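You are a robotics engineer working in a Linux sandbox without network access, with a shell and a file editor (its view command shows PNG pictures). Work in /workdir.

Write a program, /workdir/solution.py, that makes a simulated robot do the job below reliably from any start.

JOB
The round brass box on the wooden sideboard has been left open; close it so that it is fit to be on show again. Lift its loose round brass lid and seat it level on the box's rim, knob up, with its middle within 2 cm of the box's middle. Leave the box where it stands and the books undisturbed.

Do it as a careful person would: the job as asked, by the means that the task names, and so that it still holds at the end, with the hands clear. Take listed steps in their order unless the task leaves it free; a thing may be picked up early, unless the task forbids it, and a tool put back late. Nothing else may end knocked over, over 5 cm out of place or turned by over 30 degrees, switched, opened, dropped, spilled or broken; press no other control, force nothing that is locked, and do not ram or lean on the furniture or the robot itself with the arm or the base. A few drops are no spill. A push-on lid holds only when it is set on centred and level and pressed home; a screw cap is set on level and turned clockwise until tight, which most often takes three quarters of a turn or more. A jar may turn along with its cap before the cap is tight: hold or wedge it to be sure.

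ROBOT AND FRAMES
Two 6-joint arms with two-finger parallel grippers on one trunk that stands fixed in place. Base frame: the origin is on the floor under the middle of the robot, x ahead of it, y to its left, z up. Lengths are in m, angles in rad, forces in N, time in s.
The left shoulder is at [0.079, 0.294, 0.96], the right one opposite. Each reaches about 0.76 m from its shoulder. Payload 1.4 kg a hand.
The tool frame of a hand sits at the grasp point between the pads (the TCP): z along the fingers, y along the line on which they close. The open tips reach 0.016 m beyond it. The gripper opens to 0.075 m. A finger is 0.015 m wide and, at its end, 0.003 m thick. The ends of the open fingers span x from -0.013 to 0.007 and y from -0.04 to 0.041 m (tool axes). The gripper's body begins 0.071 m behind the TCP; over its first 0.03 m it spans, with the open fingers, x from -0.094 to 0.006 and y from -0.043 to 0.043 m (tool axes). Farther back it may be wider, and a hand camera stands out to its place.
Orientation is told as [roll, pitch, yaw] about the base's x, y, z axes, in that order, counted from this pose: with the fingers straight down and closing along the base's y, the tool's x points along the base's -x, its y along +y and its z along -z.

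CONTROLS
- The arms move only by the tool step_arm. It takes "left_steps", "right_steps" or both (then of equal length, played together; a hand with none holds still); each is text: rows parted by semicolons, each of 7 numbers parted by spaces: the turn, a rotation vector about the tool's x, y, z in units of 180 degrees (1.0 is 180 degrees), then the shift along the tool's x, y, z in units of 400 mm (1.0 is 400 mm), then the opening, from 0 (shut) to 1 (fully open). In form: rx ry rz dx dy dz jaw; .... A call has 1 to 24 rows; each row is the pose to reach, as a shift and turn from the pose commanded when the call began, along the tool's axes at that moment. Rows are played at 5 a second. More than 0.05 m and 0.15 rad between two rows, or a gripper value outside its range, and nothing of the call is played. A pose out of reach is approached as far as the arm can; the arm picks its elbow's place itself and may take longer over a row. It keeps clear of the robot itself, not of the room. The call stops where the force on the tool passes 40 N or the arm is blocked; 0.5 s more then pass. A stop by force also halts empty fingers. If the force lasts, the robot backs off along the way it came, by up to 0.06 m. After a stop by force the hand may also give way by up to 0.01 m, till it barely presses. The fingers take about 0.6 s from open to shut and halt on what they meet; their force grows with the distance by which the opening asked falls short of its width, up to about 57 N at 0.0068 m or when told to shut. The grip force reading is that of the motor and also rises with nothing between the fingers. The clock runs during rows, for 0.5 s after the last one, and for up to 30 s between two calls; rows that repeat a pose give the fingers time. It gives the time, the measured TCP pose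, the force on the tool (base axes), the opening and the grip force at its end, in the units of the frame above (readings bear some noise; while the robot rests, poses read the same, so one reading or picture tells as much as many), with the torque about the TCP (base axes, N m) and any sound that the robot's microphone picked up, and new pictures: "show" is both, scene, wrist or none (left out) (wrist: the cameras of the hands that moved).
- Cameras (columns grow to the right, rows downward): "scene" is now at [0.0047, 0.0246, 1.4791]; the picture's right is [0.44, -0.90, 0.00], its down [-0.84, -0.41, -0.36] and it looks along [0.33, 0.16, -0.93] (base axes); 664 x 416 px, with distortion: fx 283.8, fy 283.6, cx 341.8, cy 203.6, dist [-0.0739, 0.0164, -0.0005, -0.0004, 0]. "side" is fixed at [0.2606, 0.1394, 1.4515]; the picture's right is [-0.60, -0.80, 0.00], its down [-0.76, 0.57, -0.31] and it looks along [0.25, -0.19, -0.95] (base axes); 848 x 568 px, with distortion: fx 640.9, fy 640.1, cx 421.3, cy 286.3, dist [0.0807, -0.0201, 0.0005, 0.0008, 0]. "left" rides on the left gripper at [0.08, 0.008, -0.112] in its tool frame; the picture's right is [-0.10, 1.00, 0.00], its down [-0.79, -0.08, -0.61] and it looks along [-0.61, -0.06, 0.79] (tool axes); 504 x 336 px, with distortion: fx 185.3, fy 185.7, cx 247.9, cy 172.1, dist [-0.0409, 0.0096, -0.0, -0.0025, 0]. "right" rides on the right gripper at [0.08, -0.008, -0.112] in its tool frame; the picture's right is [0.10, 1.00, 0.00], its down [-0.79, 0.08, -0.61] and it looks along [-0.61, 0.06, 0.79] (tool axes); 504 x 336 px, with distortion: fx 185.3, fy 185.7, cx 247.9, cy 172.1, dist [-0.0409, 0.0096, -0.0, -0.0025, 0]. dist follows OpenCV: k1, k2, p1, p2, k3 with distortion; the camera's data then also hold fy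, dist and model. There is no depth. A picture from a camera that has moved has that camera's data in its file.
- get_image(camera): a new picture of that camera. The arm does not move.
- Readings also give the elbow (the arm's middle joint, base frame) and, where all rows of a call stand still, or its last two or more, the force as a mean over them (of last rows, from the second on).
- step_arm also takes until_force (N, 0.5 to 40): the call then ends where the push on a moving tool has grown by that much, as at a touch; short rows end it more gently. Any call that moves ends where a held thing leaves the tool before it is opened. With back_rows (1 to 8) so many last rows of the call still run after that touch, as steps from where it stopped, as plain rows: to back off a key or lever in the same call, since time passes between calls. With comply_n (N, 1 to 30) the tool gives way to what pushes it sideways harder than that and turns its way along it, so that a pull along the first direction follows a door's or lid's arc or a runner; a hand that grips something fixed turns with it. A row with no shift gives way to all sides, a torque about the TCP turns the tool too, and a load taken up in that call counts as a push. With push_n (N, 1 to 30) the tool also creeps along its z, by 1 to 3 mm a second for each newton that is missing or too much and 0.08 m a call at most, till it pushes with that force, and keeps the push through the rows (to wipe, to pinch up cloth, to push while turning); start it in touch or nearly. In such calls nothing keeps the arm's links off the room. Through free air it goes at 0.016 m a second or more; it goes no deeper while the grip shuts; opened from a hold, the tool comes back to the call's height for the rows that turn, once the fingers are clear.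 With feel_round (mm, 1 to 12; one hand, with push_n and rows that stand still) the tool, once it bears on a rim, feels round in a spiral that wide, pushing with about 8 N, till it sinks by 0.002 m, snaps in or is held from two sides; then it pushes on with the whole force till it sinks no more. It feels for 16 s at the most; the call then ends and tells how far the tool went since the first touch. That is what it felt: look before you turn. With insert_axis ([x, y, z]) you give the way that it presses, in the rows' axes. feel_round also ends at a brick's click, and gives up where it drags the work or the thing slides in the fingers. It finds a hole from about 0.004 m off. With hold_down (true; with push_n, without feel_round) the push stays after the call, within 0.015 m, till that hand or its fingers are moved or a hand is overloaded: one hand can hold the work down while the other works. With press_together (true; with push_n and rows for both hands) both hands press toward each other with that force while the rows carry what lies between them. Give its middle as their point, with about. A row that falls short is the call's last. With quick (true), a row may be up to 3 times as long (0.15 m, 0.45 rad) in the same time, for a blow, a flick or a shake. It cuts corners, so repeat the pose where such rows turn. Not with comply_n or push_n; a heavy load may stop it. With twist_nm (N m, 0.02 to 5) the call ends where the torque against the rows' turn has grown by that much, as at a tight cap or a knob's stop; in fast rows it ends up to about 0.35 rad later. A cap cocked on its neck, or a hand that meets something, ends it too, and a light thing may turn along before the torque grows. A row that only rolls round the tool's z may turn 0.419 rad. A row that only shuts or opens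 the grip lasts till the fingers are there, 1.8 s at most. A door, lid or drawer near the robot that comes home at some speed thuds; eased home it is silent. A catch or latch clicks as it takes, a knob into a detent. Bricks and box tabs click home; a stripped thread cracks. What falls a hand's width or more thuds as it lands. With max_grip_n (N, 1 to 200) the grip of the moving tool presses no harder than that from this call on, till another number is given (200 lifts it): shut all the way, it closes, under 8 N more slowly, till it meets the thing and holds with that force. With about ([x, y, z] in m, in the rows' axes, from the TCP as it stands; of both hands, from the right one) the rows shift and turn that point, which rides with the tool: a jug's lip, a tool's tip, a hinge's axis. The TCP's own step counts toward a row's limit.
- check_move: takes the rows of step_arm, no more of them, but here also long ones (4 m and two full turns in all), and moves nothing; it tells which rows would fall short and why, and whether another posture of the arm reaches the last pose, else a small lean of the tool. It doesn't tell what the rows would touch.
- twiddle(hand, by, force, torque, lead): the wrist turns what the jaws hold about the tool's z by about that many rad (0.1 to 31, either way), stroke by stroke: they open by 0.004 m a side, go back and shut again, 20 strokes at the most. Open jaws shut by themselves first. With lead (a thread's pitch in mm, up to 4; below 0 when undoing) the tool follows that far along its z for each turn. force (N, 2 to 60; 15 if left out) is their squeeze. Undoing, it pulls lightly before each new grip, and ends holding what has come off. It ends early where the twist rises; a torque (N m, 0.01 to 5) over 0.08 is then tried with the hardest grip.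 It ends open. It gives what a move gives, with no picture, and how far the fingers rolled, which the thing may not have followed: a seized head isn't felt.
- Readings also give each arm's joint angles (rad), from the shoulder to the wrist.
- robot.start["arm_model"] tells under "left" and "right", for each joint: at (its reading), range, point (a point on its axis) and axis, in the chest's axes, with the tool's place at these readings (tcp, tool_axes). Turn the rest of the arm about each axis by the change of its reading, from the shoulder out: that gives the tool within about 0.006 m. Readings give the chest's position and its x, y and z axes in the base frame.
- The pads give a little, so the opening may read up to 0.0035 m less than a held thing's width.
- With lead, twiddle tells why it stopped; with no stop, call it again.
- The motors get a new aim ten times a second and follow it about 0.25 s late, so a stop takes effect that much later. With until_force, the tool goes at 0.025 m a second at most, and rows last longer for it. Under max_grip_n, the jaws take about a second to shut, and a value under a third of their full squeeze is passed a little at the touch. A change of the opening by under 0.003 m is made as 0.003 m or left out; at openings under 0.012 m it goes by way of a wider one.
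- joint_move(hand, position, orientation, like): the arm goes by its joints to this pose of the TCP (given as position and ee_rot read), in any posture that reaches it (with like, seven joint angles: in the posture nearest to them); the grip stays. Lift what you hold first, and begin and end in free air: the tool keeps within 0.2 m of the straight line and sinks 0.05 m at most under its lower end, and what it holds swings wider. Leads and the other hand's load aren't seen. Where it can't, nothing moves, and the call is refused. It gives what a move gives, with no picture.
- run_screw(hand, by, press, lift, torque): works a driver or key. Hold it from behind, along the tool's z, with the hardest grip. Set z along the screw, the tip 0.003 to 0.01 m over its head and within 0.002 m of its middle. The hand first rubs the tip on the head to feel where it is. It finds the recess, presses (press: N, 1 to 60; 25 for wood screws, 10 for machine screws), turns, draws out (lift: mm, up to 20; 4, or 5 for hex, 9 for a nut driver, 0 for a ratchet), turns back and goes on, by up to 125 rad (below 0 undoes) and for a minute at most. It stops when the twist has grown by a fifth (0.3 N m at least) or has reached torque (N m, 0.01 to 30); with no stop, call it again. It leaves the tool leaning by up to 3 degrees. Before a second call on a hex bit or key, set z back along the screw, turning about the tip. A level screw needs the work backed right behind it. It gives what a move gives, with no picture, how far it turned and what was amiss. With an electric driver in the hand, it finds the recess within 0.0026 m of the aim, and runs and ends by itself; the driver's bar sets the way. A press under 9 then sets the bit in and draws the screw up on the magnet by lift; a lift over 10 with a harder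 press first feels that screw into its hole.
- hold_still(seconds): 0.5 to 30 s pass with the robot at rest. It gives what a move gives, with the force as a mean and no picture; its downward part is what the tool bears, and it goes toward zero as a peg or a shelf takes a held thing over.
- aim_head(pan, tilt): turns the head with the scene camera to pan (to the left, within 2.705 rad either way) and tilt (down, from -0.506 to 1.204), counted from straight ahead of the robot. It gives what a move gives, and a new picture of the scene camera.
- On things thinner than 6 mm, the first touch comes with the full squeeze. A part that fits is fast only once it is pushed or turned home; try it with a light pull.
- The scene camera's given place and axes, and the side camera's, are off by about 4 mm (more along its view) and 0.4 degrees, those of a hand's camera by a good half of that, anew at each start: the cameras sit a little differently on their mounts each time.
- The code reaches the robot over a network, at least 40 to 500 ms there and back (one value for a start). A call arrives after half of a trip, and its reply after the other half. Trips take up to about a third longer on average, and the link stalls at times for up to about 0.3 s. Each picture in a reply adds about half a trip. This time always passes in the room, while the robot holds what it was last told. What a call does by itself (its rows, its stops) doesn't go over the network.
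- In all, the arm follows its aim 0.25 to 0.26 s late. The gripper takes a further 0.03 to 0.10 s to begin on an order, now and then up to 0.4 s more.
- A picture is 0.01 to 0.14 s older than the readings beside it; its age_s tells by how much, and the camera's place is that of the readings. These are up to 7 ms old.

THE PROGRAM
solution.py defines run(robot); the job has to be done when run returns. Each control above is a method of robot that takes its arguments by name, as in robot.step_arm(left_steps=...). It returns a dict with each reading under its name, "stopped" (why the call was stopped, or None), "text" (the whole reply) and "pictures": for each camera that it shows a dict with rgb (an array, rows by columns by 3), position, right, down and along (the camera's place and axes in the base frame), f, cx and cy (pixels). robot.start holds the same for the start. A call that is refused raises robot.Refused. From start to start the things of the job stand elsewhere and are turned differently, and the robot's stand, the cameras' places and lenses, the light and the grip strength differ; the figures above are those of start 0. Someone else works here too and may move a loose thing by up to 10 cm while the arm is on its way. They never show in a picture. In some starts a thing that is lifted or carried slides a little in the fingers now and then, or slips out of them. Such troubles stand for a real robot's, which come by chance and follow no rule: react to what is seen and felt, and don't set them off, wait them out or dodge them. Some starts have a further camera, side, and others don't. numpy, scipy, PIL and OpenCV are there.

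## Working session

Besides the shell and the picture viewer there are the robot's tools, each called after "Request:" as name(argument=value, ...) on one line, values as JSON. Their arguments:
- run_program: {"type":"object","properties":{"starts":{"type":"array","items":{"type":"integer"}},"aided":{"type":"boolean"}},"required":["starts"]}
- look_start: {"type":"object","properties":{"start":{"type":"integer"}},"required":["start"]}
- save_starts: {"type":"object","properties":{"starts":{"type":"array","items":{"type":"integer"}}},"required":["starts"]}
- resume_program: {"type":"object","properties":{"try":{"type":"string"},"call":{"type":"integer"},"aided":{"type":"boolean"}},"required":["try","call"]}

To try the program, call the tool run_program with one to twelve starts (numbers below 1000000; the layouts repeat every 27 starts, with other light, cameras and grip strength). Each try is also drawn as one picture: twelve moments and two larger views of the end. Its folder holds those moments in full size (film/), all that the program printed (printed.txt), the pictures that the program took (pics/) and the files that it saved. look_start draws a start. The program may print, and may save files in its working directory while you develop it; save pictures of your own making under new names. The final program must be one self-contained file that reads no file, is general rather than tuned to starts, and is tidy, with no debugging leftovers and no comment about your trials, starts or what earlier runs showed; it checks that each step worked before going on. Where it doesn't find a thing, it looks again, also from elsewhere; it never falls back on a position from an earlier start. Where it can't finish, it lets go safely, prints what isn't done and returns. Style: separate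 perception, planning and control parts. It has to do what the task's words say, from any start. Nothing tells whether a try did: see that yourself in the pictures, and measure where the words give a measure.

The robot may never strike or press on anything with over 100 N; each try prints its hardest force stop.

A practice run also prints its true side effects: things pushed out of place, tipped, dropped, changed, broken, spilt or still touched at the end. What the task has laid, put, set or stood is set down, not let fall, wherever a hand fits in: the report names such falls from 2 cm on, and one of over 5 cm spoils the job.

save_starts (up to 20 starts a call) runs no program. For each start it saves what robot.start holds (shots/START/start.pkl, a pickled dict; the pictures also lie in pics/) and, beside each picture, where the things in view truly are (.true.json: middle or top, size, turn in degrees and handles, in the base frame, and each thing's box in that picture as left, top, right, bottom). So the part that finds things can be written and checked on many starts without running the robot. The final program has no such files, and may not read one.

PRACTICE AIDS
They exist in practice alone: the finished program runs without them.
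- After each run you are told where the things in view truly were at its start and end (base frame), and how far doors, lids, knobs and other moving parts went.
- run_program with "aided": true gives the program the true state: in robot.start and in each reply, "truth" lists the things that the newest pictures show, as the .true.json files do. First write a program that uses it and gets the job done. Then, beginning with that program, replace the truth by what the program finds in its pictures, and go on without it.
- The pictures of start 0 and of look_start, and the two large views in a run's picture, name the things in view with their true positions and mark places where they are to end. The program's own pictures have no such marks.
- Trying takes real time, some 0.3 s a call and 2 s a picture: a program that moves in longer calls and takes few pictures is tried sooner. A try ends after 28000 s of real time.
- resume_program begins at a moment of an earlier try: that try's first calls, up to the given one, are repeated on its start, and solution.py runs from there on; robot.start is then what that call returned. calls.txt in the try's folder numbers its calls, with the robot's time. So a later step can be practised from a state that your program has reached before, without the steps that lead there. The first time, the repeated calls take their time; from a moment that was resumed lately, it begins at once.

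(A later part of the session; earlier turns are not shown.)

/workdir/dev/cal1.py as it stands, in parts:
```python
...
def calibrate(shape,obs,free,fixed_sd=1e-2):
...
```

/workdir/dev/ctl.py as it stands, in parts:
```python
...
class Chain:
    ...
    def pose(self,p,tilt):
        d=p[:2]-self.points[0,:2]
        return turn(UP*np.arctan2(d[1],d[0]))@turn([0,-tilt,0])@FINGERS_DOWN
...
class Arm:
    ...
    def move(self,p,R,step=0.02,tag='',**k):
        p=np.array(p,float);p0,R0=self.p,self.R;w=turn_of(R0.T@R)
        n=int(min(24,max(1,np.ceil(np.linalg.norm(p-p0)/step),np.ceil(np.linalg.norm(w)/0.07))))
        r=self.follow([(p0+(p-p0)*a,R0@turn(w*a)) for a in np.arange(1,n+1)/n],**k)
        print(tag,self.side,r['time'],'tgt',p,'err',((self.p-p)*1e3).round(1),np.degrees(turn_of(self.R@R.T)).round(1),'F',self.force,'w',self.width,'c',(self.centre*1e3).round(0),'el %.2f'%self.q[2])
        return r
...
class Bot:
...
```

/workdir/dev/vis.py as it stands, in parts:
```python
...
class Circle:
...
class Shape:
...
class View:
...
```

View /workdir/m.png

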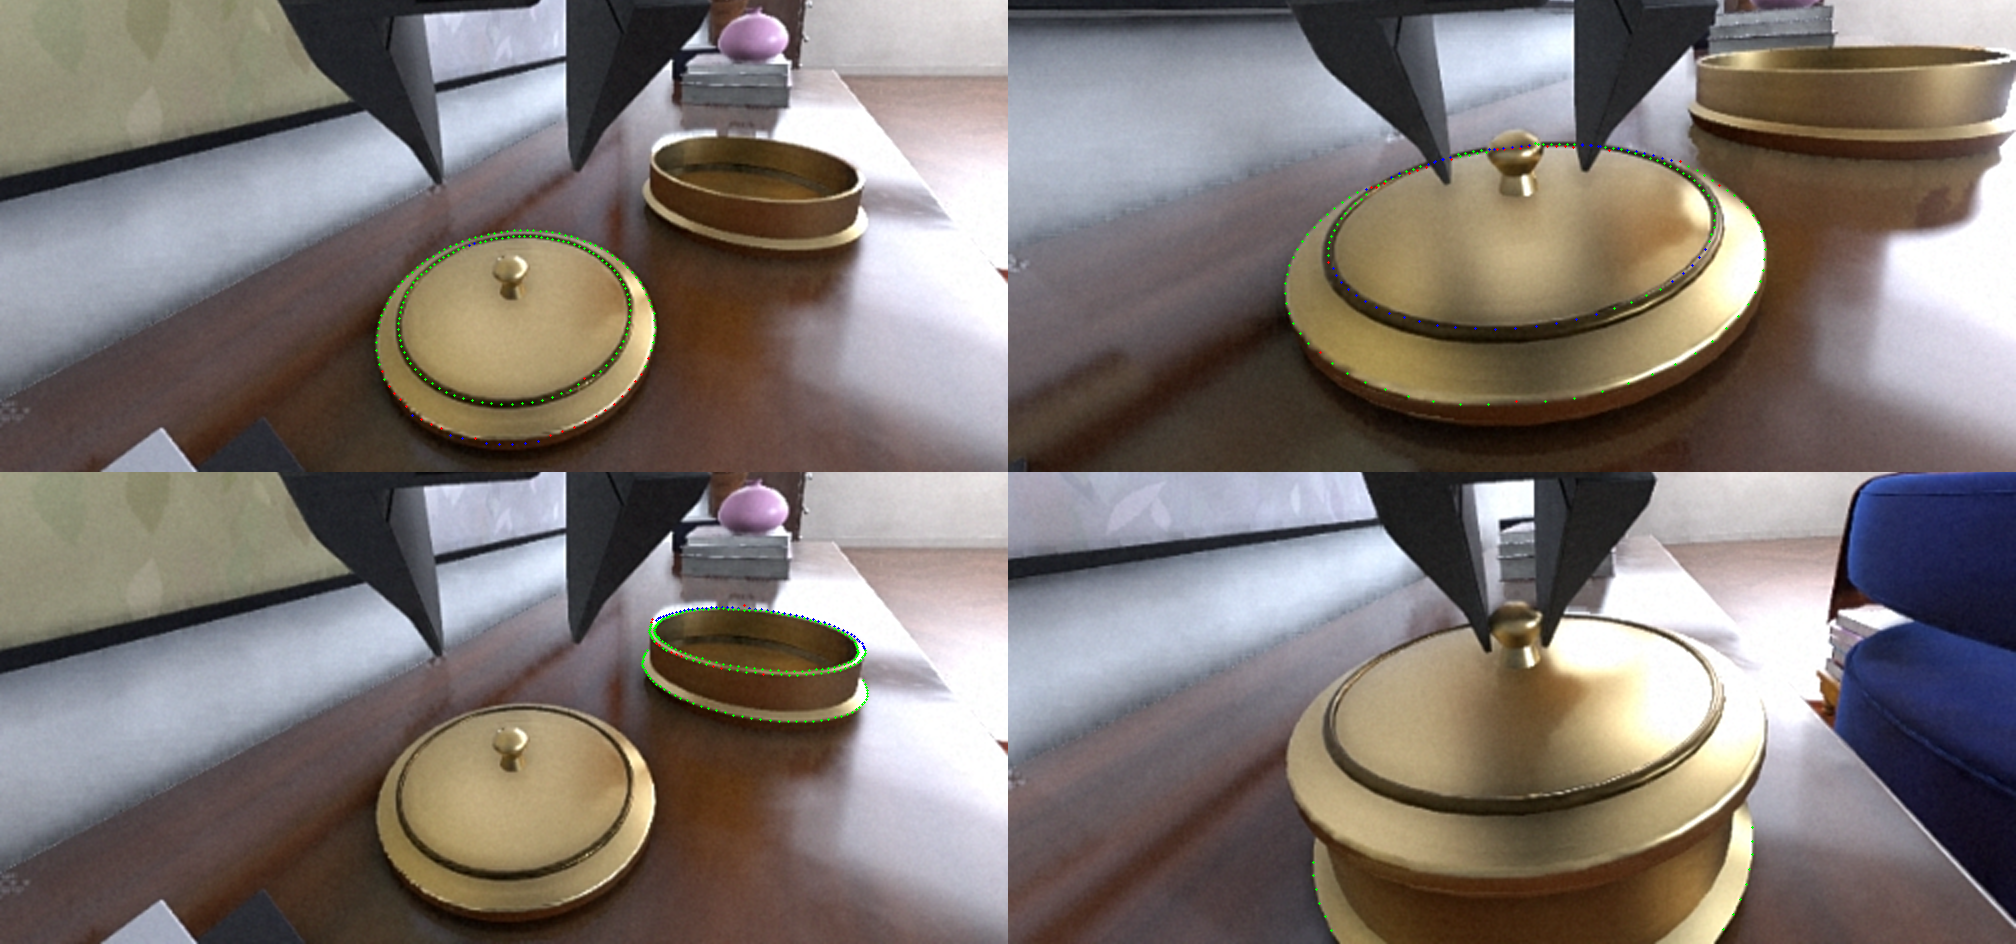

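```bash
cd /workdir; python3 dev/cal2.py
```

```text
far [-0.05  0.59 -3.76] [0.74 1.39] 0 0.96 [0.67 0.21 0.58 5.71 5.59]
pre [ 1.25 -0.13 -3.38] [0.45 1.31] 0 0.92 [0.41 0.17 0.31 4.31 4.35]
at [ 1.66  0.42 -3.33] [0.12 1.21] 0 0.7 [0.37 0.17 0.2  3.91 3.35]
grip [ 1.64 -0.93 -3.4 ] [0.1  1.12] 0 0.74 [0.39 0.18 0.21 4.03 3.22]
lift [ 2.18  0.35 -3.35] [2.27 1.08] 2 0.73 [0.41 0.18 0.23 4.15 3.39]
carried [ 1.25 -3.62 -1.8 ] [1.32 1.38] 1 0.81 [0.44 0.22 0.24 3.8  3.7 ]
hover [ 1.67 -3.41 -1.44] [1.51 1.71] 1 0.82 [0.46 0.23 0.25 3.91 3.74]
hover [ 2.42 -3.61 -0.72] [1.33 1.36] 1 0.83 [0.44 0.22 0.25 4.   3.58]
hover [ 2.02 -3.78 -1.22] [0.71 1.36] 0 0.83 [0.46 0.24 0.25 3.98 3.55]
down [ 1.25 -2.96 -1.92] [0.59 1.74] 0 0.81 [0.46 0.22 0.25 3.83 3.79]
down [ 2.02 -0.78 -1.69] [0.16 2.03] 1 0.84 [0.45 0.23 0.25 3.79 3.58]
[(44062, np.float64(0.0812), np.float64(0.011)), (42725, np.float64(0.0812), np.float64(0.0106)), (42284, np.float64(0.0812), np.float64(0.0114)), (42016, np.float64(0.0808), np.float64(0.0106)), (41785, np.float64(0.0816), np.float64(0.0114)), (41464, np.float64(0.0816), np.float64(0.0118))]
```

```bash
cd /workdir; cat > dev/data.py <<'EOF'
import pickle,json,glob,numpy as np
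def start(i):
    s=pickle.load(open(f'/workdir/shots/{i}/start.pkl','rb'));T={}
    for f in glob.glob(f'/workdir/shots/{i}/pics/*.true.json'):
        for t in json.load(open(f))['things']: T[t['name']]=t
    return s,T
def foot(t): return np.r_[t['centre'][:2],t['centre'][2]-t['size'][2]/2,0,0]
EOF
cat > dev/cal3.py <<'EOF'
from cal1 import *
from data import *
D=[start(i) for i in range(40)]
lid=Shape((Circle(.069,.015,'dark'),Circle(.0812,.011,'falls',.5)),((.071,0,.005),(.081,.005,.0105),(.068,.0105,.015)))
box=Shape((Circle(.078,.045,'falls'),Circle(.074,.045,'rises'),Circle(.084,.012,'falls'),Circle(.078,.015,'rises')),((.0775,0,.045),))
for cam in ['side','scene']:
    sp=[.02,.02,.0005,.003,.003]
    obs=[(View(s['pictures'][cam]),np.r_[T['brass lid']['centre'][:2],.56,0,0],sp,None) for s,T in D]
    l,o,R=calibrate(lid,obs,[(0,'radius'),(1,'radius'),(1,'height')])
    e=np.array([r[0][:3]-a[1][:3] for r,a in zip(R,obs)])*1e3;print(np.median(e,0),e.std(0),np.array([r[1] for r in R]))
    obs=[(View(s['pictures'][cam]),np.r_[T['round brass box']['centre'][:2],.56,0,0],sp,None) for s,T in D]
    l,o,R=calibrate(box,obs,[(0,'radius'),(1,'radius'),(2,'radius'),(2,'height'),(3,'height')])
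    e=np.array([r[0][:3]-a[1][:3] for r,a in zip(R,obs)])*1e3;print(np.median(e,0),e.std(0),np.array([r[1] for r in R]))
EOF
python3 dev/cal3.py | sed 's/np.float64//g'
```

```text
40 of 40 support 0.61 [((69.64), 15.0), ((82.37), (10.79))]
40 of 40 support 0.93 [((69.78), 15.0), ((82.67), (10.59))]
40 of 40 support 0.95 [((69.8), 15.0), ((82.75), (10.49))]
40 of 40 support 0.95 [((69.81), 15.0), ((82.77), (10.45))]
[0.28 0.33 0.21] [3.17 3.06 0.33] [0.79 0.97 1.   1.   1.   1.   1.   0.99 0.99 1.   1.   0.96 0.78 0.86 0.97 0.78 1.   1.   1.   1.   0.9  0.91 0.93 0.97 0.99 0.99 0.64 0.77 1.   1.   0.99 0.99 0.99 1.   1.   0.96 1.   1.   0.99
 0.98]
36 of 40 support 0.43 [((78.25), 45.0), ((74.55), 45.0), ((84.31), (12.35)), (78.0, (15.48))]
37 of 40 support 0.46 [((78.7), 45.0), ((75.2), 45.0), ((84.76), (12.07)), (78.0, (14.01))]
39 of 40 support 0.49 [((79.32), 45.0), ((75.92), 45.0), ((85.32), (11.48)), (78.0, (11.4))]
39 of 40 support 0.65 [((79.76), 45.0), ((76.44), 45.0), ((85.77), (11.39)), (78.0, (9.7))]
[0.31 0.48 0.32] [3.17 3.08 0.14] [0.73 0.74 0.69 0.46 0.66 0.79 0.49 0.73 0.48 0.69 0.66 0.69 0.86 0.69 0.9  0.65 0.66 0.83 0.74 0.62 0.57 0.58 0.77 0.79 0.43 0.61 0.53 0.66 0.78 0.53 0.63 0.34 0.42 0.61 0.49 0.78 0.77 0.7  0.45
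 0.53]
40 of 40 support 0.84 [((69.75), 15.0), ((82.85), (11.23))]
40 of 40 support 0.93 [((69.85), 15.0), ((83.13), (11.35))]
40 of 40 support 0.94 [((69.86), 15.0), ((83.18), (11.35))]
40 of 40 support 0.94 [((69.86), 15.0), ((83.2), (11.35))]
[2.92 1.85 0.11] [6.52 4.41 0.16] [0.98 0.98 0.97 0.99 0.99 1.   0.72 0.92 1.   0.93 0.99 0.94 0.99 0.97 0.8  1.   1.   0.9  0.81 0.87 1.   0.99 0.94 1.   0.85 0.89 1.   1.   1.   0.99 0.88 1.   0.85 0.8  0.98 0.99 0.74 0.96 0.82
 1.  ]
40 of 40 support 0.53 [((79.71), 45.0), ((73.9), 45.0), ((85.77), (10.78)), (78.0, (13.74))]
40 of 40 support 0.63 [((80.57), 45.0), ((73.95), 45.0), ((86.48), (10.6)), (78.0, (12.51))]
40 of 40 support 0.64 [((80.87), 45.0), ((74.02), 45.0), ((86.78), (10.72)), (78.0, (12.07))]
40 of 40 support 0.64 [((80.98), 45.0), ((74.08), 45.0), ((86.91), (10.86)), (78.0, (11.95))]
[5.62 1.7  0.1 ] [7.17 4.34 0.11] [0.69 0.61 0.59 0.73 0.42 0.78 0.59 0.58 0.75 0.65 0.76 0.74 0.65 0.61 0.73 0.44 0.58 0.66 0.68 0.66 0.78 0.64 0.64 0.55 0.57 0.81 0.58 0.63 0.72 0.63 0.59 0.61 0.75 0.62 0.6  0.51 0.58 0.49 0.78
 0.61]
```

View /workdir/m.png

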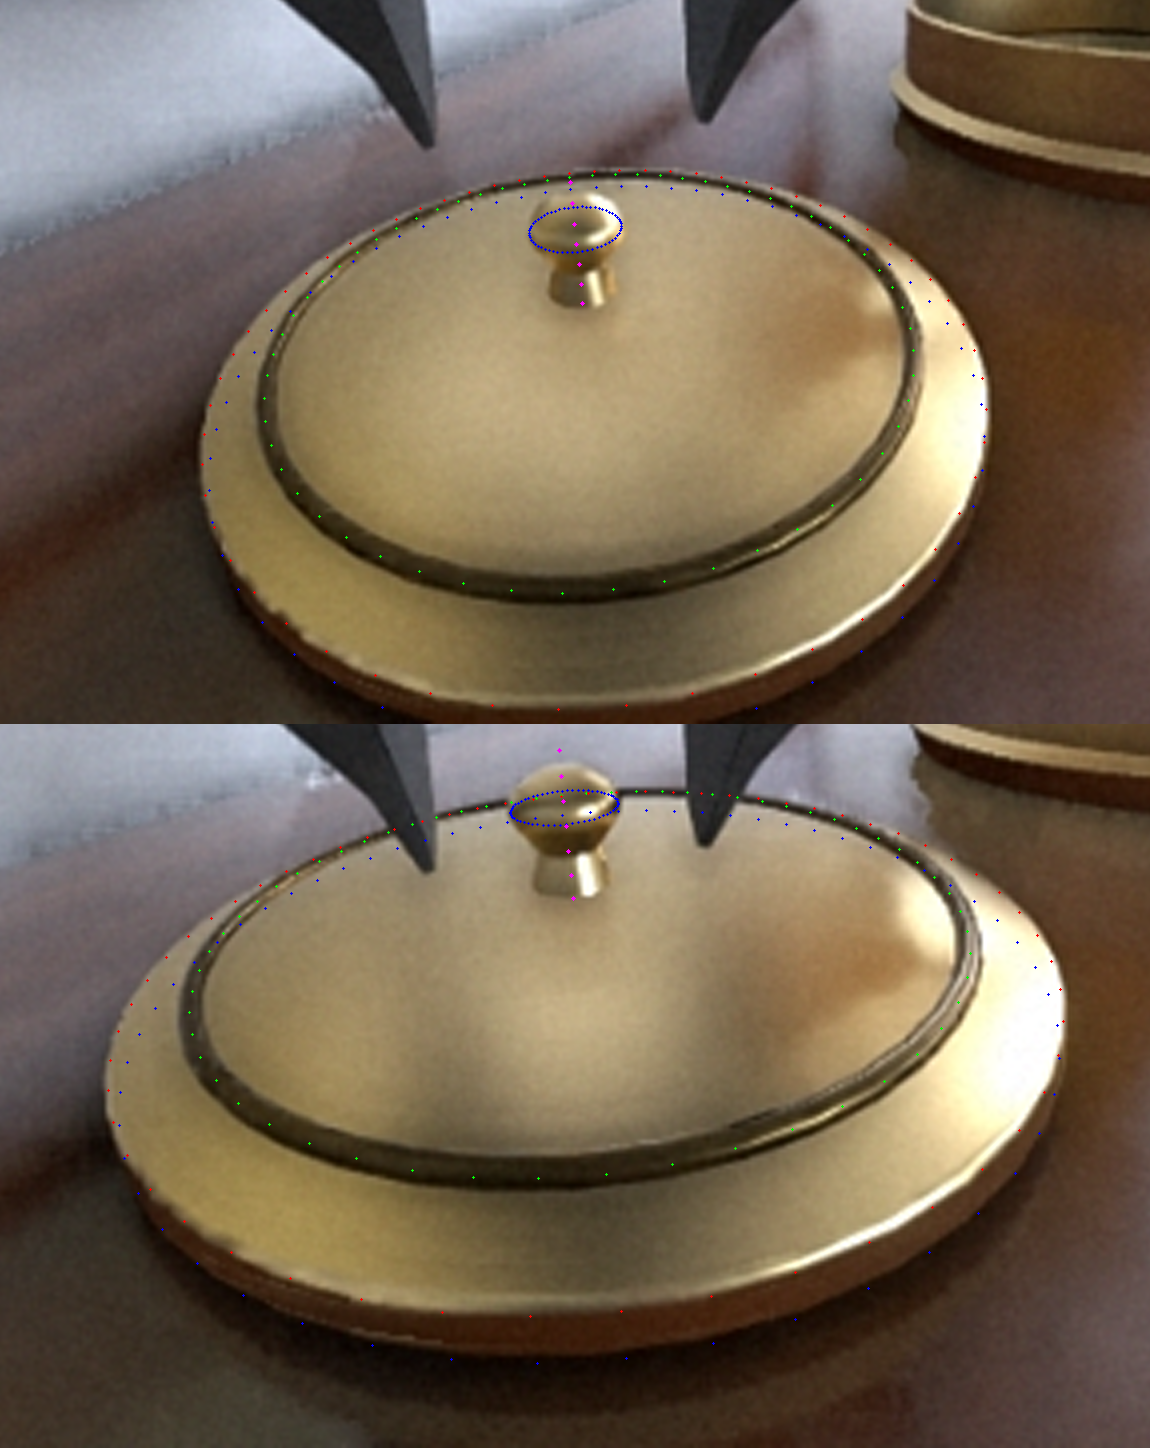

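```bash
cd /workdir
cat > dev/e7.py <<'EOF'
def run(robot):
    b=Bot(robot)
    for h,y in (('left',0.35),('right',-0.33)):
        a=b.arms[h];p=np.array([0.31,y,0.86]);a.move(p,a.chain.pose(p,0.),step=0.04)
    r=robot.aim_head(pan=0.15,tilt=1.05)
    pickle.dump(r,open('survey.pkl','wb'))
EOF
cat dev/ctl.py dev/e7.py | sed "s/        print(tag,self.side.*//" > solution.py
```

```text
(no output)
```

Request:
run_program(starts=[3,5,6,8,13,14,17,18,19,23,24,25], aided=true)

```text
start 3: the program ran to its end; ended at 5 s after 3 calls; force stops 0; side effects: none; picture: runs/010_start3/film.png
truly, at the start (base frame, m): brass lid middle [0.505, 0.131, 0.58], turned 45.0 degrees; round brass box middle [0.643, 0.002, 0.582], turned -47.0 degrees; Ferns book middle [0.3, 0.351, 0.651], turned -43.0 degrees; Paper book middle [0.303, 0.326, 0.626], turned -48.0 degrees; Quiet Rooms book middle [0.339, 0.319, 0.601], turned -39.0 degrees; Stone book middle [0.353, 0.319, 0.574], turned -45.0 degrees; far top sideboard drawer middle [0.437, 0.214, 0.426], slid to 0.0 (shut 0.0, open 0.3)
truly, at the end (base frame, m): brass lid middle [0.505, 0.131, 0.58], turned 45.0 degrees; round brass box middle [0.643, 0.002, 0.582], turned -47.0 degrees; Ferns book middle [0.3, 0.351, 0.651], turned -43.0 degrees; Paper book middle [0.303, 0.326, 0.626], turned -48.0 degrees; Quiet Rooms book middle [0.339, 0.319, 0.601], turned -39.0 degrees; Stone book middle [0.353, 0.319, 0.574], turned -45.0 degrees; short blue vase middle [0.143, 0.708, 0.707], turned 45.0 degrees
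truly, parts that move: far top sideboard drawer slides from 0 (shut) to 300 (open) mm: 0 at the start, 0 to 0 on the way, 0 at the end

start 5: the program ran to its end; ended at 5 s after 3 calls; force stops 0; side effects: none; picture: runs/010_start5/film.png
truly, at the start (base frame, m): brass lid middle [0.591, 0.195, 0.58], turned 45.0 degrees; round brass box middle [0.651, -0.05, 0.582], turned -69.0 degrees; Ferns book middle [0.386, 0.414, 0.651], turned -43.0 degrees; Paper book middle [0.39, 0.39, 0.626], turned -48.0 degrees; short blue vase middle [0.108, 0.744, 0.707], turned 45.0 degrees; Quiet Rooms book middle [0.425, 0.382, 0.601], turned -39.0 degrees; Stone book middle [0.439, 0.382, 0.574], turned -45.0 degrees; tall blue vase middle [-0.037, 0.699, 0.757], turned 45.0 degrees
truly, at the end (base frame, m): brass lid middle [0.591, 0.195, 0.58], turned 45.0 degrees; round brass box middle [0.651, -0.05, 0.582], turned -69.0 degrees; Ferns book middle [0.386, 0.414, 0.651], turned -43.0 degrees; Paper book middle [0.39, 0.39, 0.626], turned -48.0 degrees; Quiet Rooms book middle [0.425, 0.382, 0.601], turned -39.0 degrees; Stone book middle [0.439, 0.382, 0.574], turned -45.0 degrees

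start 6: the program ran to its end; ended at 5 s after 3 calls; force stops 0; side effects: none; picture: runs/010_start6/film.png
truly, at the start (base frame, m): brass lid middle [0.649, 0.156, 0.58], turned -137.0 degrees; round brass box middle [0.711, -0.078, 0.582], turned 131.0 degrees; Quiet Rooms book middle [0.351, 0.378, 0.601], turned -39.0 degrees; Paper book middle [0.315, 0.385, 0.626], turned -48.0 degrees; Ferns book middle [0.312, 0.409, 0.651], turned -43.0 degrees; Stone book middle [0.365, 0.378, 0.574], turned -45.0 degrees; far top sideboard drawer middle [0.437, 0.285, 0.426], slid to 0.0 (shut 0.0, open 0.3)
truly, at the end (base frame, m): brass lid middle [0.649, 0.156, 0.58], turned -137.0 degrees; round brass box middle [0.711, -0.078, 0.582], turned 131.0 degrees; Ferns book middle [0.312, 0.409, 0.651], turned -43.0 degrees; Paper book middle [0.315, 0.385, 0.626], turned -48.0 degrees; Quiet Rooms book middle [0.351, 0.378, 0.601], turned -39.0 degrees; Stone book middle [0.365, 0.378, 0.574], turned -45.0 degrees
truly, parts that move: far top sideboard drawer slides from 0 (shut) to 300 (open) mm: 0 at the start, 0 to 0 on the way, 0 at the end

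start 8: the program ran to its end; ended at 5 s after 3 calls; force stops 0; side effects: none; picture: runs/010_start8/film.png
truly, at the start (base frame, m): brass lid middle [0.523, 0.175, 0.58], turned -46.0 degrees; round brass box middle [0.682, 0.067, 0.582], turned -44.0 degrees; Ferns book middle [0.337, 0.506, 0.651], turned -43.0 degrees; Paper book middle [0.34, 0.482, 0.626], turned -48.0 degrees; Quiet Rooms book middle [0.375, 0.474, 0.601], turned -39.0 degrees; Stone book middle [0.39, 0.474, 0.574], turned -45.0 degrees
truly, at the end (base frame, m): brass lid middle [0.523, 0.175, 0.58], turned -46.0 degrees; round brass box middle [0.682, 0.067, 0.582], turned -44.0 degrees; Ferns book middle [0.337, 0.506, 0.651], turned -43.0 degrees; Paper book middle [0.34, 0.482, 0.626], turned -48.0 degrees; Quiet Rooms book middle [0.375, 0.474, 0.601], turned -39.0 degrees; Stone book middle [0.39, 0.474, 0.574], turned -45.0 degrees; far top sideboard drawer middle [0.33, 0.32, 0.426], slid to 0.0 (shut 0.0, open 0.3)
truly, parts that move: far top sideboard drawer slides from 0 (shut) to 300 (open) mm: 0 at the start, 0 to 0 on the way, 0 at the end

start 13: the program ran to its end; ended at 6 s after 3 calls; force stops 0; side effects: none; picture: runs/010_start13/film.png
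truly, at the start (base frame, m): brass lid middle [0.429, 0.078, 0.58], turned -44.0 degrees; round brass box middle [0.7, -0.085, 0.582], turned 81.0 degrees; Ferns book middle [0.252, 0.351, 0.651], turned -43.0 degrees; Paper book middle [0.255, 0.326, 0.626], turned -48.0 degrees; Quiet Rooms book middle [0.291, 0.319, 0.601], turned -39.0 degrees; Stone book middle [0.305, 0.319, 0.574], turned -45.0 degrees; far top sideboard drawer middle [0.366, 0.284, 0.426], slid to 0.0 (shut 0.0, open 0.3)
truly, at the end (base frame, m): brass lid middle [0.429, 0.078, 0.58], turned -44.0 degrees; round brass box middle [0.7, -0.085, 0.582], turned 81.0 degrees; Ferns book middle [0.252, 0.351, 0.651], turned -43.0 degrees; Paper book middle [0.255, 0.326, 0.626], turned -48.0 degrees; Quiet Rooms book middle [0.291, 0.319, 0.601], turned -39.0 degrees; Stone book middle [0.305, 0.319, 0.574], turned -45.0 degrees; far top sideboard drawer middle [0.366, 0.284, 0.426], slid to 0.0 (shut 0.0, open 0.3)
truly, parts that move: far top sideboard drawer slides from 0 (shut) to 300 (open) mm: 0 at the start, 0 to 0 on the way, 0 at the end

start 14: the program ran to its end; ended at 5 s after 3 calls; force stops 0; side effects: none; picture: runs/010_start14/film.png
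truly, at the start (base frame, m): brass lid middle [0.615, 0.214, 0.58], turned 38.0 degrees; round brass box middle [0.686, -0.047, 0.582], turned -112.0 degrees; Ferns book middle [0.369, 0.397, 0.651], turned -43.0 degrees; Paper book middle [0.373, 0.373, 0.626], turned -48.0 degrees; Quiet Rooms book middle [0.408, 0.365, 0.601], turned -39.0 degrees; Stone book middle [0.422, 0.365, 0.574], turned -45.0 degrees
truly, at the end (base frame, m): brass lid middle [0.615, 0.214, 0.58], turned 38.0 degrees; round brass box middle [0.686, -0.047, 0.582], turned -112.0 degrees; Ferns book middle [0.369, 0.397, 0.651], turned -43.0 degrees; Paper book middle [0.373, 0.373, 0.626], turned -48.0 degrees; Quiet Rooms book middle [0.408, 0.365, 0.601], turned -39.0 degrees; Stone book middle [0.422, 0.365, 0.574], turned -45.0 degrees

start 17: the program ran to its end; ended at 5 s after 3 calls; force stops 0; side effects: none; picture: runs/010_start17/film.png
truly, at the start (base frame, m): brass lid middle [0.576, 0.235, 0.58], turned -40.0 degrees; round brass box middle [0.598, -0.024, 0.582], turned -38.0 degrees; Ferns book middle [0.331, 0.43, 0.651], turned -43.0 degrees; Paper book middle [0.334, 0.405, 0.626], turned -48.0 degrees; Quiet Rooms book middle [0.37, 0.398, 0.601], turned -39.0 degrees; Stone book middle [0.384, 0.398, 0.574], turned -45.0 degrees; short blue vase middle [0.072, 0.779, 0.707], turned 45.0 degrees; tall blue vase middle [-0.072, 0.734, 0.757], turned 45.0 degrees
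truly, at the end (base frame, m): brass lid middle [0.576, 0.235, 0.58], turned -40.0 degrees; round brass box middle [0.598, -0.024, 0.582], turned -38.0 degrees; Ferns book middle [0.331, 0.43, 0.651], turned -43.0 degrees; Paper book middle [0.334, 0.405, 0.626], turned -48.0 degrees; Quiet Rooms book middle [0.37, 0.398, 0.601], turned -39.0 degrees; Stone book middle [0.384, 0.398, 0.574], turned -45.0 degrees; far top sideboard drawer middle [0.366, 0.285, 0.426], slid to 0.0 (shut 0.0, open 0.3)
truly, parts that move: far top sideboard drawer slides from 0 (shut) to 300 (open) mm: 0 at the start, 0 to 0 on the way, 0 at the end

start 18: the program ran to its end; ended at 5 s after 3 calls; force stops 0; side effects: none; picture: runs/010_start18/film.png
truly, at the start (base frame, m): brass lid middle [0.525, 0.112, 0.58], turned 45.0 degrees; round brass box middle [0.652, -0.072, 0.582], turned -140.0 degrees; Paper book middle [0.323, 0.306, 0.626], turned -48.0 degrees; Ferns book middle [0.32, 0.331, 0.651], turned -43.0 degrees; Quiet Rooms book middle [0.359, 0.299, 0.601], turned -39.0 degrees; Stone book middle [0.373, 0.299, 0.574], turned -45.0 degrees; far top sideboard drawer middle [0.366, 0.284, 0.426], slid to 0.0 (shut 0.0, open 0.3)
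truly, at the end (base frame, m): brass lid middle [0.525, 0.112, 0.58], turned 45.0 degrees; round brass box middle [0.652, -0.072, 0.582], turned -140.0 degrees; Ferns book middle [0.32, 0.331, 0.651], turned -43.0 degrees; Paper book middle [0.323, 0.306, 0.626], turned -48.0 degrees; Quiet Rooms book middle [0.359, 0.299, 0.601], turned -39.0 degrees; Stone book middle [0.373, 0.299, 0.574], turned -45.0 degrees; far top sideboard drawer middle [0.366, 0.284, 0.426], slid to 0.0 (shut 0.0, open 0.3)
truly, parts that move: far top sideboard drawer slides from 0 (shut) to 300 (open) mm: 0 at the start, 0 to 0 on the way, 0 at the end

start 19: the program ran to its end; ended at 5 s after 3 calls; force stops 0; side effects: none; picture: runs/010_start19/film.png
truly, at the start (base frame, m): brass lid middle [0.728, 0.176, 0.58], turned -160.0 degrees; round brass box middle [0.658, -0.116, 0.582], turned -70.0 degrees; Ferns book middle [0.409, 0.367, 0.651], turned -43.0 degrees; short blue vase middle [0.143, 0.708, 0.707], turned 45.0 degrees; Paper book middle [0.413, 0.342, 0.626], turned -48.0 degrees; Quiet Rooms book middle [0.448, 0.335, 0.601], turned -39.0 degrees; Stone book middle [0.463, 0.335, 0.574], turned -45.0 degrees; tall blue vase middle [-0.001, 0.663, 0.757], turned 45.0 degrees
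truly, at the end (base frame, m): brass lid middle [0.728, 0.176, 0.58], turned -160.0 degrees; round brass box middle [0.658, -0.116, 0.582], turned -70.0 degrees; Ferns book middle [0.409, 0.367, 0.651], turned -43.0 degrees; Paper book middle [0.413, 0.342, 0.626], turned -48.0 degrees; Quiet Rooms book middle [0.448, 0.335, 0.601], turned -39.0 degrees; Stone book middle [0.463, 0.335, 0.574], turned -45.0 degrees; short blue vase middle [0.143, 0.708, 0.707], turned 45.0 degrees

start 23: the program ran to its end; ended at 6 s after 3 calls; force stops 0; side effects: none; picture: runs/010_start23/film.png
truly, at the start (base frame, m): brass lid middle [0.602, 0.104, 0.58], turned 52.0 degrees; round brass box middle [0.709, -0.081, 0.582], turned 138.0 degrees; Ferns book middle [0.318, 0.332, 0.651], turned -43.0 degrees; Paper book middle [0.322, 0.308, 0.626], turned -48.0 degrees; Quiet Rooms book middle [0.357, 0.3, 0.601], turned -39.0 degrees; Stone book middle [0.371, 0.3, 0.574], turned -45.0 degrees; far top sideboard drawer middle [0.437, 0.214, 0.426], slid to 0.0 (shut 0.0, open 0.3)
truly, at the end (base frame, m): brass lid middle [0.602, 0.104, 0.58], turned 52.0 degrees; round brass box middle [0.709, -0.081, 0.582], turned 138.0 degrees; Ferns book middle [0.318, 0.332, 0.651], turned -43.0 degrees; Paper book middle [0.322, 0.308, 0.626], turned -48.0 degrees; Quiet Rooms book middle [0.357, 0.3, 0.601], turned -39.0 degrees; Stone book middle [0.371, 0.3, 0.574], turned -45.0 degrees; short blue vase middle [0.143, 0.708, 0.707], turned 45.0 degrees
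truly, parts that move: far top sideboard drawer slides from 0 (shut) to 300 (open) mm: 0 at the start, 0 to 0 on the way, 0 at the end

start 24: the program ran to its end; ended at 5 s after 3 calls; force stops 0; side effects: none; picture: runs/010_start24/film.png
truly, at the start (base frame, m): brass lid middle [0.433, 0.348, 0.58], turned -133.0 degrees; round brass box middle [0.537, 0.12, 0.582], turned 174.0 degrees; Ferns book middle [0.153, 0.497, 0.651], turned -43.0 degrees; Paper book middle [0.157, 0.472, 0.626], turned -48.0 degrees; Quiet Rooms book middle [0.192, 0.465, 0.601], turned -39.0 degrees; Stone book middle [0.206, 0.465, 0.574], turned -45.0 degrees; far top sideboard drawer middle [0.366, 0.285, 0.426], slid to 0.0 (shut 0.0, open 0.3)
truly, at the end (base frame, m): brass lid middle [0.433, 0.348, 0.58], turned -133.0 degrees; round brass box middle [0.537, 0.12, 0.582], turned 174.0 degrees; Ferns book middle [0.153, 0.497, 0.651], turned -43.0 degrees; Paper book middle [0.157, 0.472, 0.626], turned -48.0 degrees; Quiet Rooms book middle [0.192, 0.465, 0.601], turned -39.0 degrees; Stone book middle [0.206, 0.465, 0.574], turned -45.0 degrees; far top sideboard drawer middle [0.366, 0.285, 0.426], slid to 0.0 (shut 0.0, open 0.3)
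truly, parts that move: far top sideboard drawer slides from 0 (shut) to 300 (open) mm: 0 at the start, 0 to 0 on the way, 0 at the end

start 25: the program ran to its end; ended at 5 s after 3 calls; force stops 0; side effects: none; picture: runs/010_start25/film.png
truly, at the start (base frame, m): brass lid middle [0.556, 0.154, 0.58], turned -24.0 degrees; round brass box middle [0.709, -0.029, 0.582], turned -62.0 degrees; Paper book middle [0.349, 0.419, 0.626], turned -48.0 degrees; Quiet Rooms book middle [0.384, 0.412, 0.601], turned -39.0 degrees; Ferns book middle [0.345, 0.444, 0.651], turned -43.0 degrees; Stone book middle [0.398, 0.412, 0.574], turned -45.0 degrees; far top sideboard drawer middle [0.401, 0.32, 0.426], slid to 0.0 (shut 0.0, open 0.3)
truly, at the end (base frame, m): brass lid middle [0.556, 0.154, 0.58], turned -24.0 degrees; round brass box middle [0.709, -0.029, 0.582], turned -62.0 degrees; Ferns book middle [0.345, 0.444, 0.651], turned -43.0 degrees; Paper book middle [0.349, 0.419, 0.626], turned -48.0 degrees; Quiet Rooms book middle [0.384, 0.412, 0.601], turned -39.0 degrees; Stone book middle [0.398, 0.412, 0.574], turned -45.0 degrees; far top sideboard drawer middle [0.401, 0.32, 0.426], slid to 0.0 (shut 0.0, open 0.3)
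truly, parts that move: far top sideboard drawer slides from 0 (shut) to 300 (open) mm: 0 at the start, 0 to 0 on the way, 0 at the end
```

```bash
cd /workdir && ls && wc -l dev/*.py
```

```text
dev
m.png
m0.png
m1.png
m2.png
m_left.png
m_right.png
m_side.png
pics
runs
shots
solution.py
start0
   37 dev/base.py
   30 dev/cal0.py
   42 dev/cal1.py
   31 dev/cal2.py
   13 dev/cal3.py
   99 dev/ctl.py
    7 dev/data.py
   20 dev/e1.py
   31 dev/e2.py
    9 dev/e3.py
   22 dev/e4.py
   33 dev/e5.py
   15 dev/e6.py
    6 dev/e7.py
   13 dev/fr.py
   14 dev/fr2.py
   32 dev/kin.py
   13 dev/mont.py
   22 dev/reach.py
  144 dev/vis.py
  633 total
```

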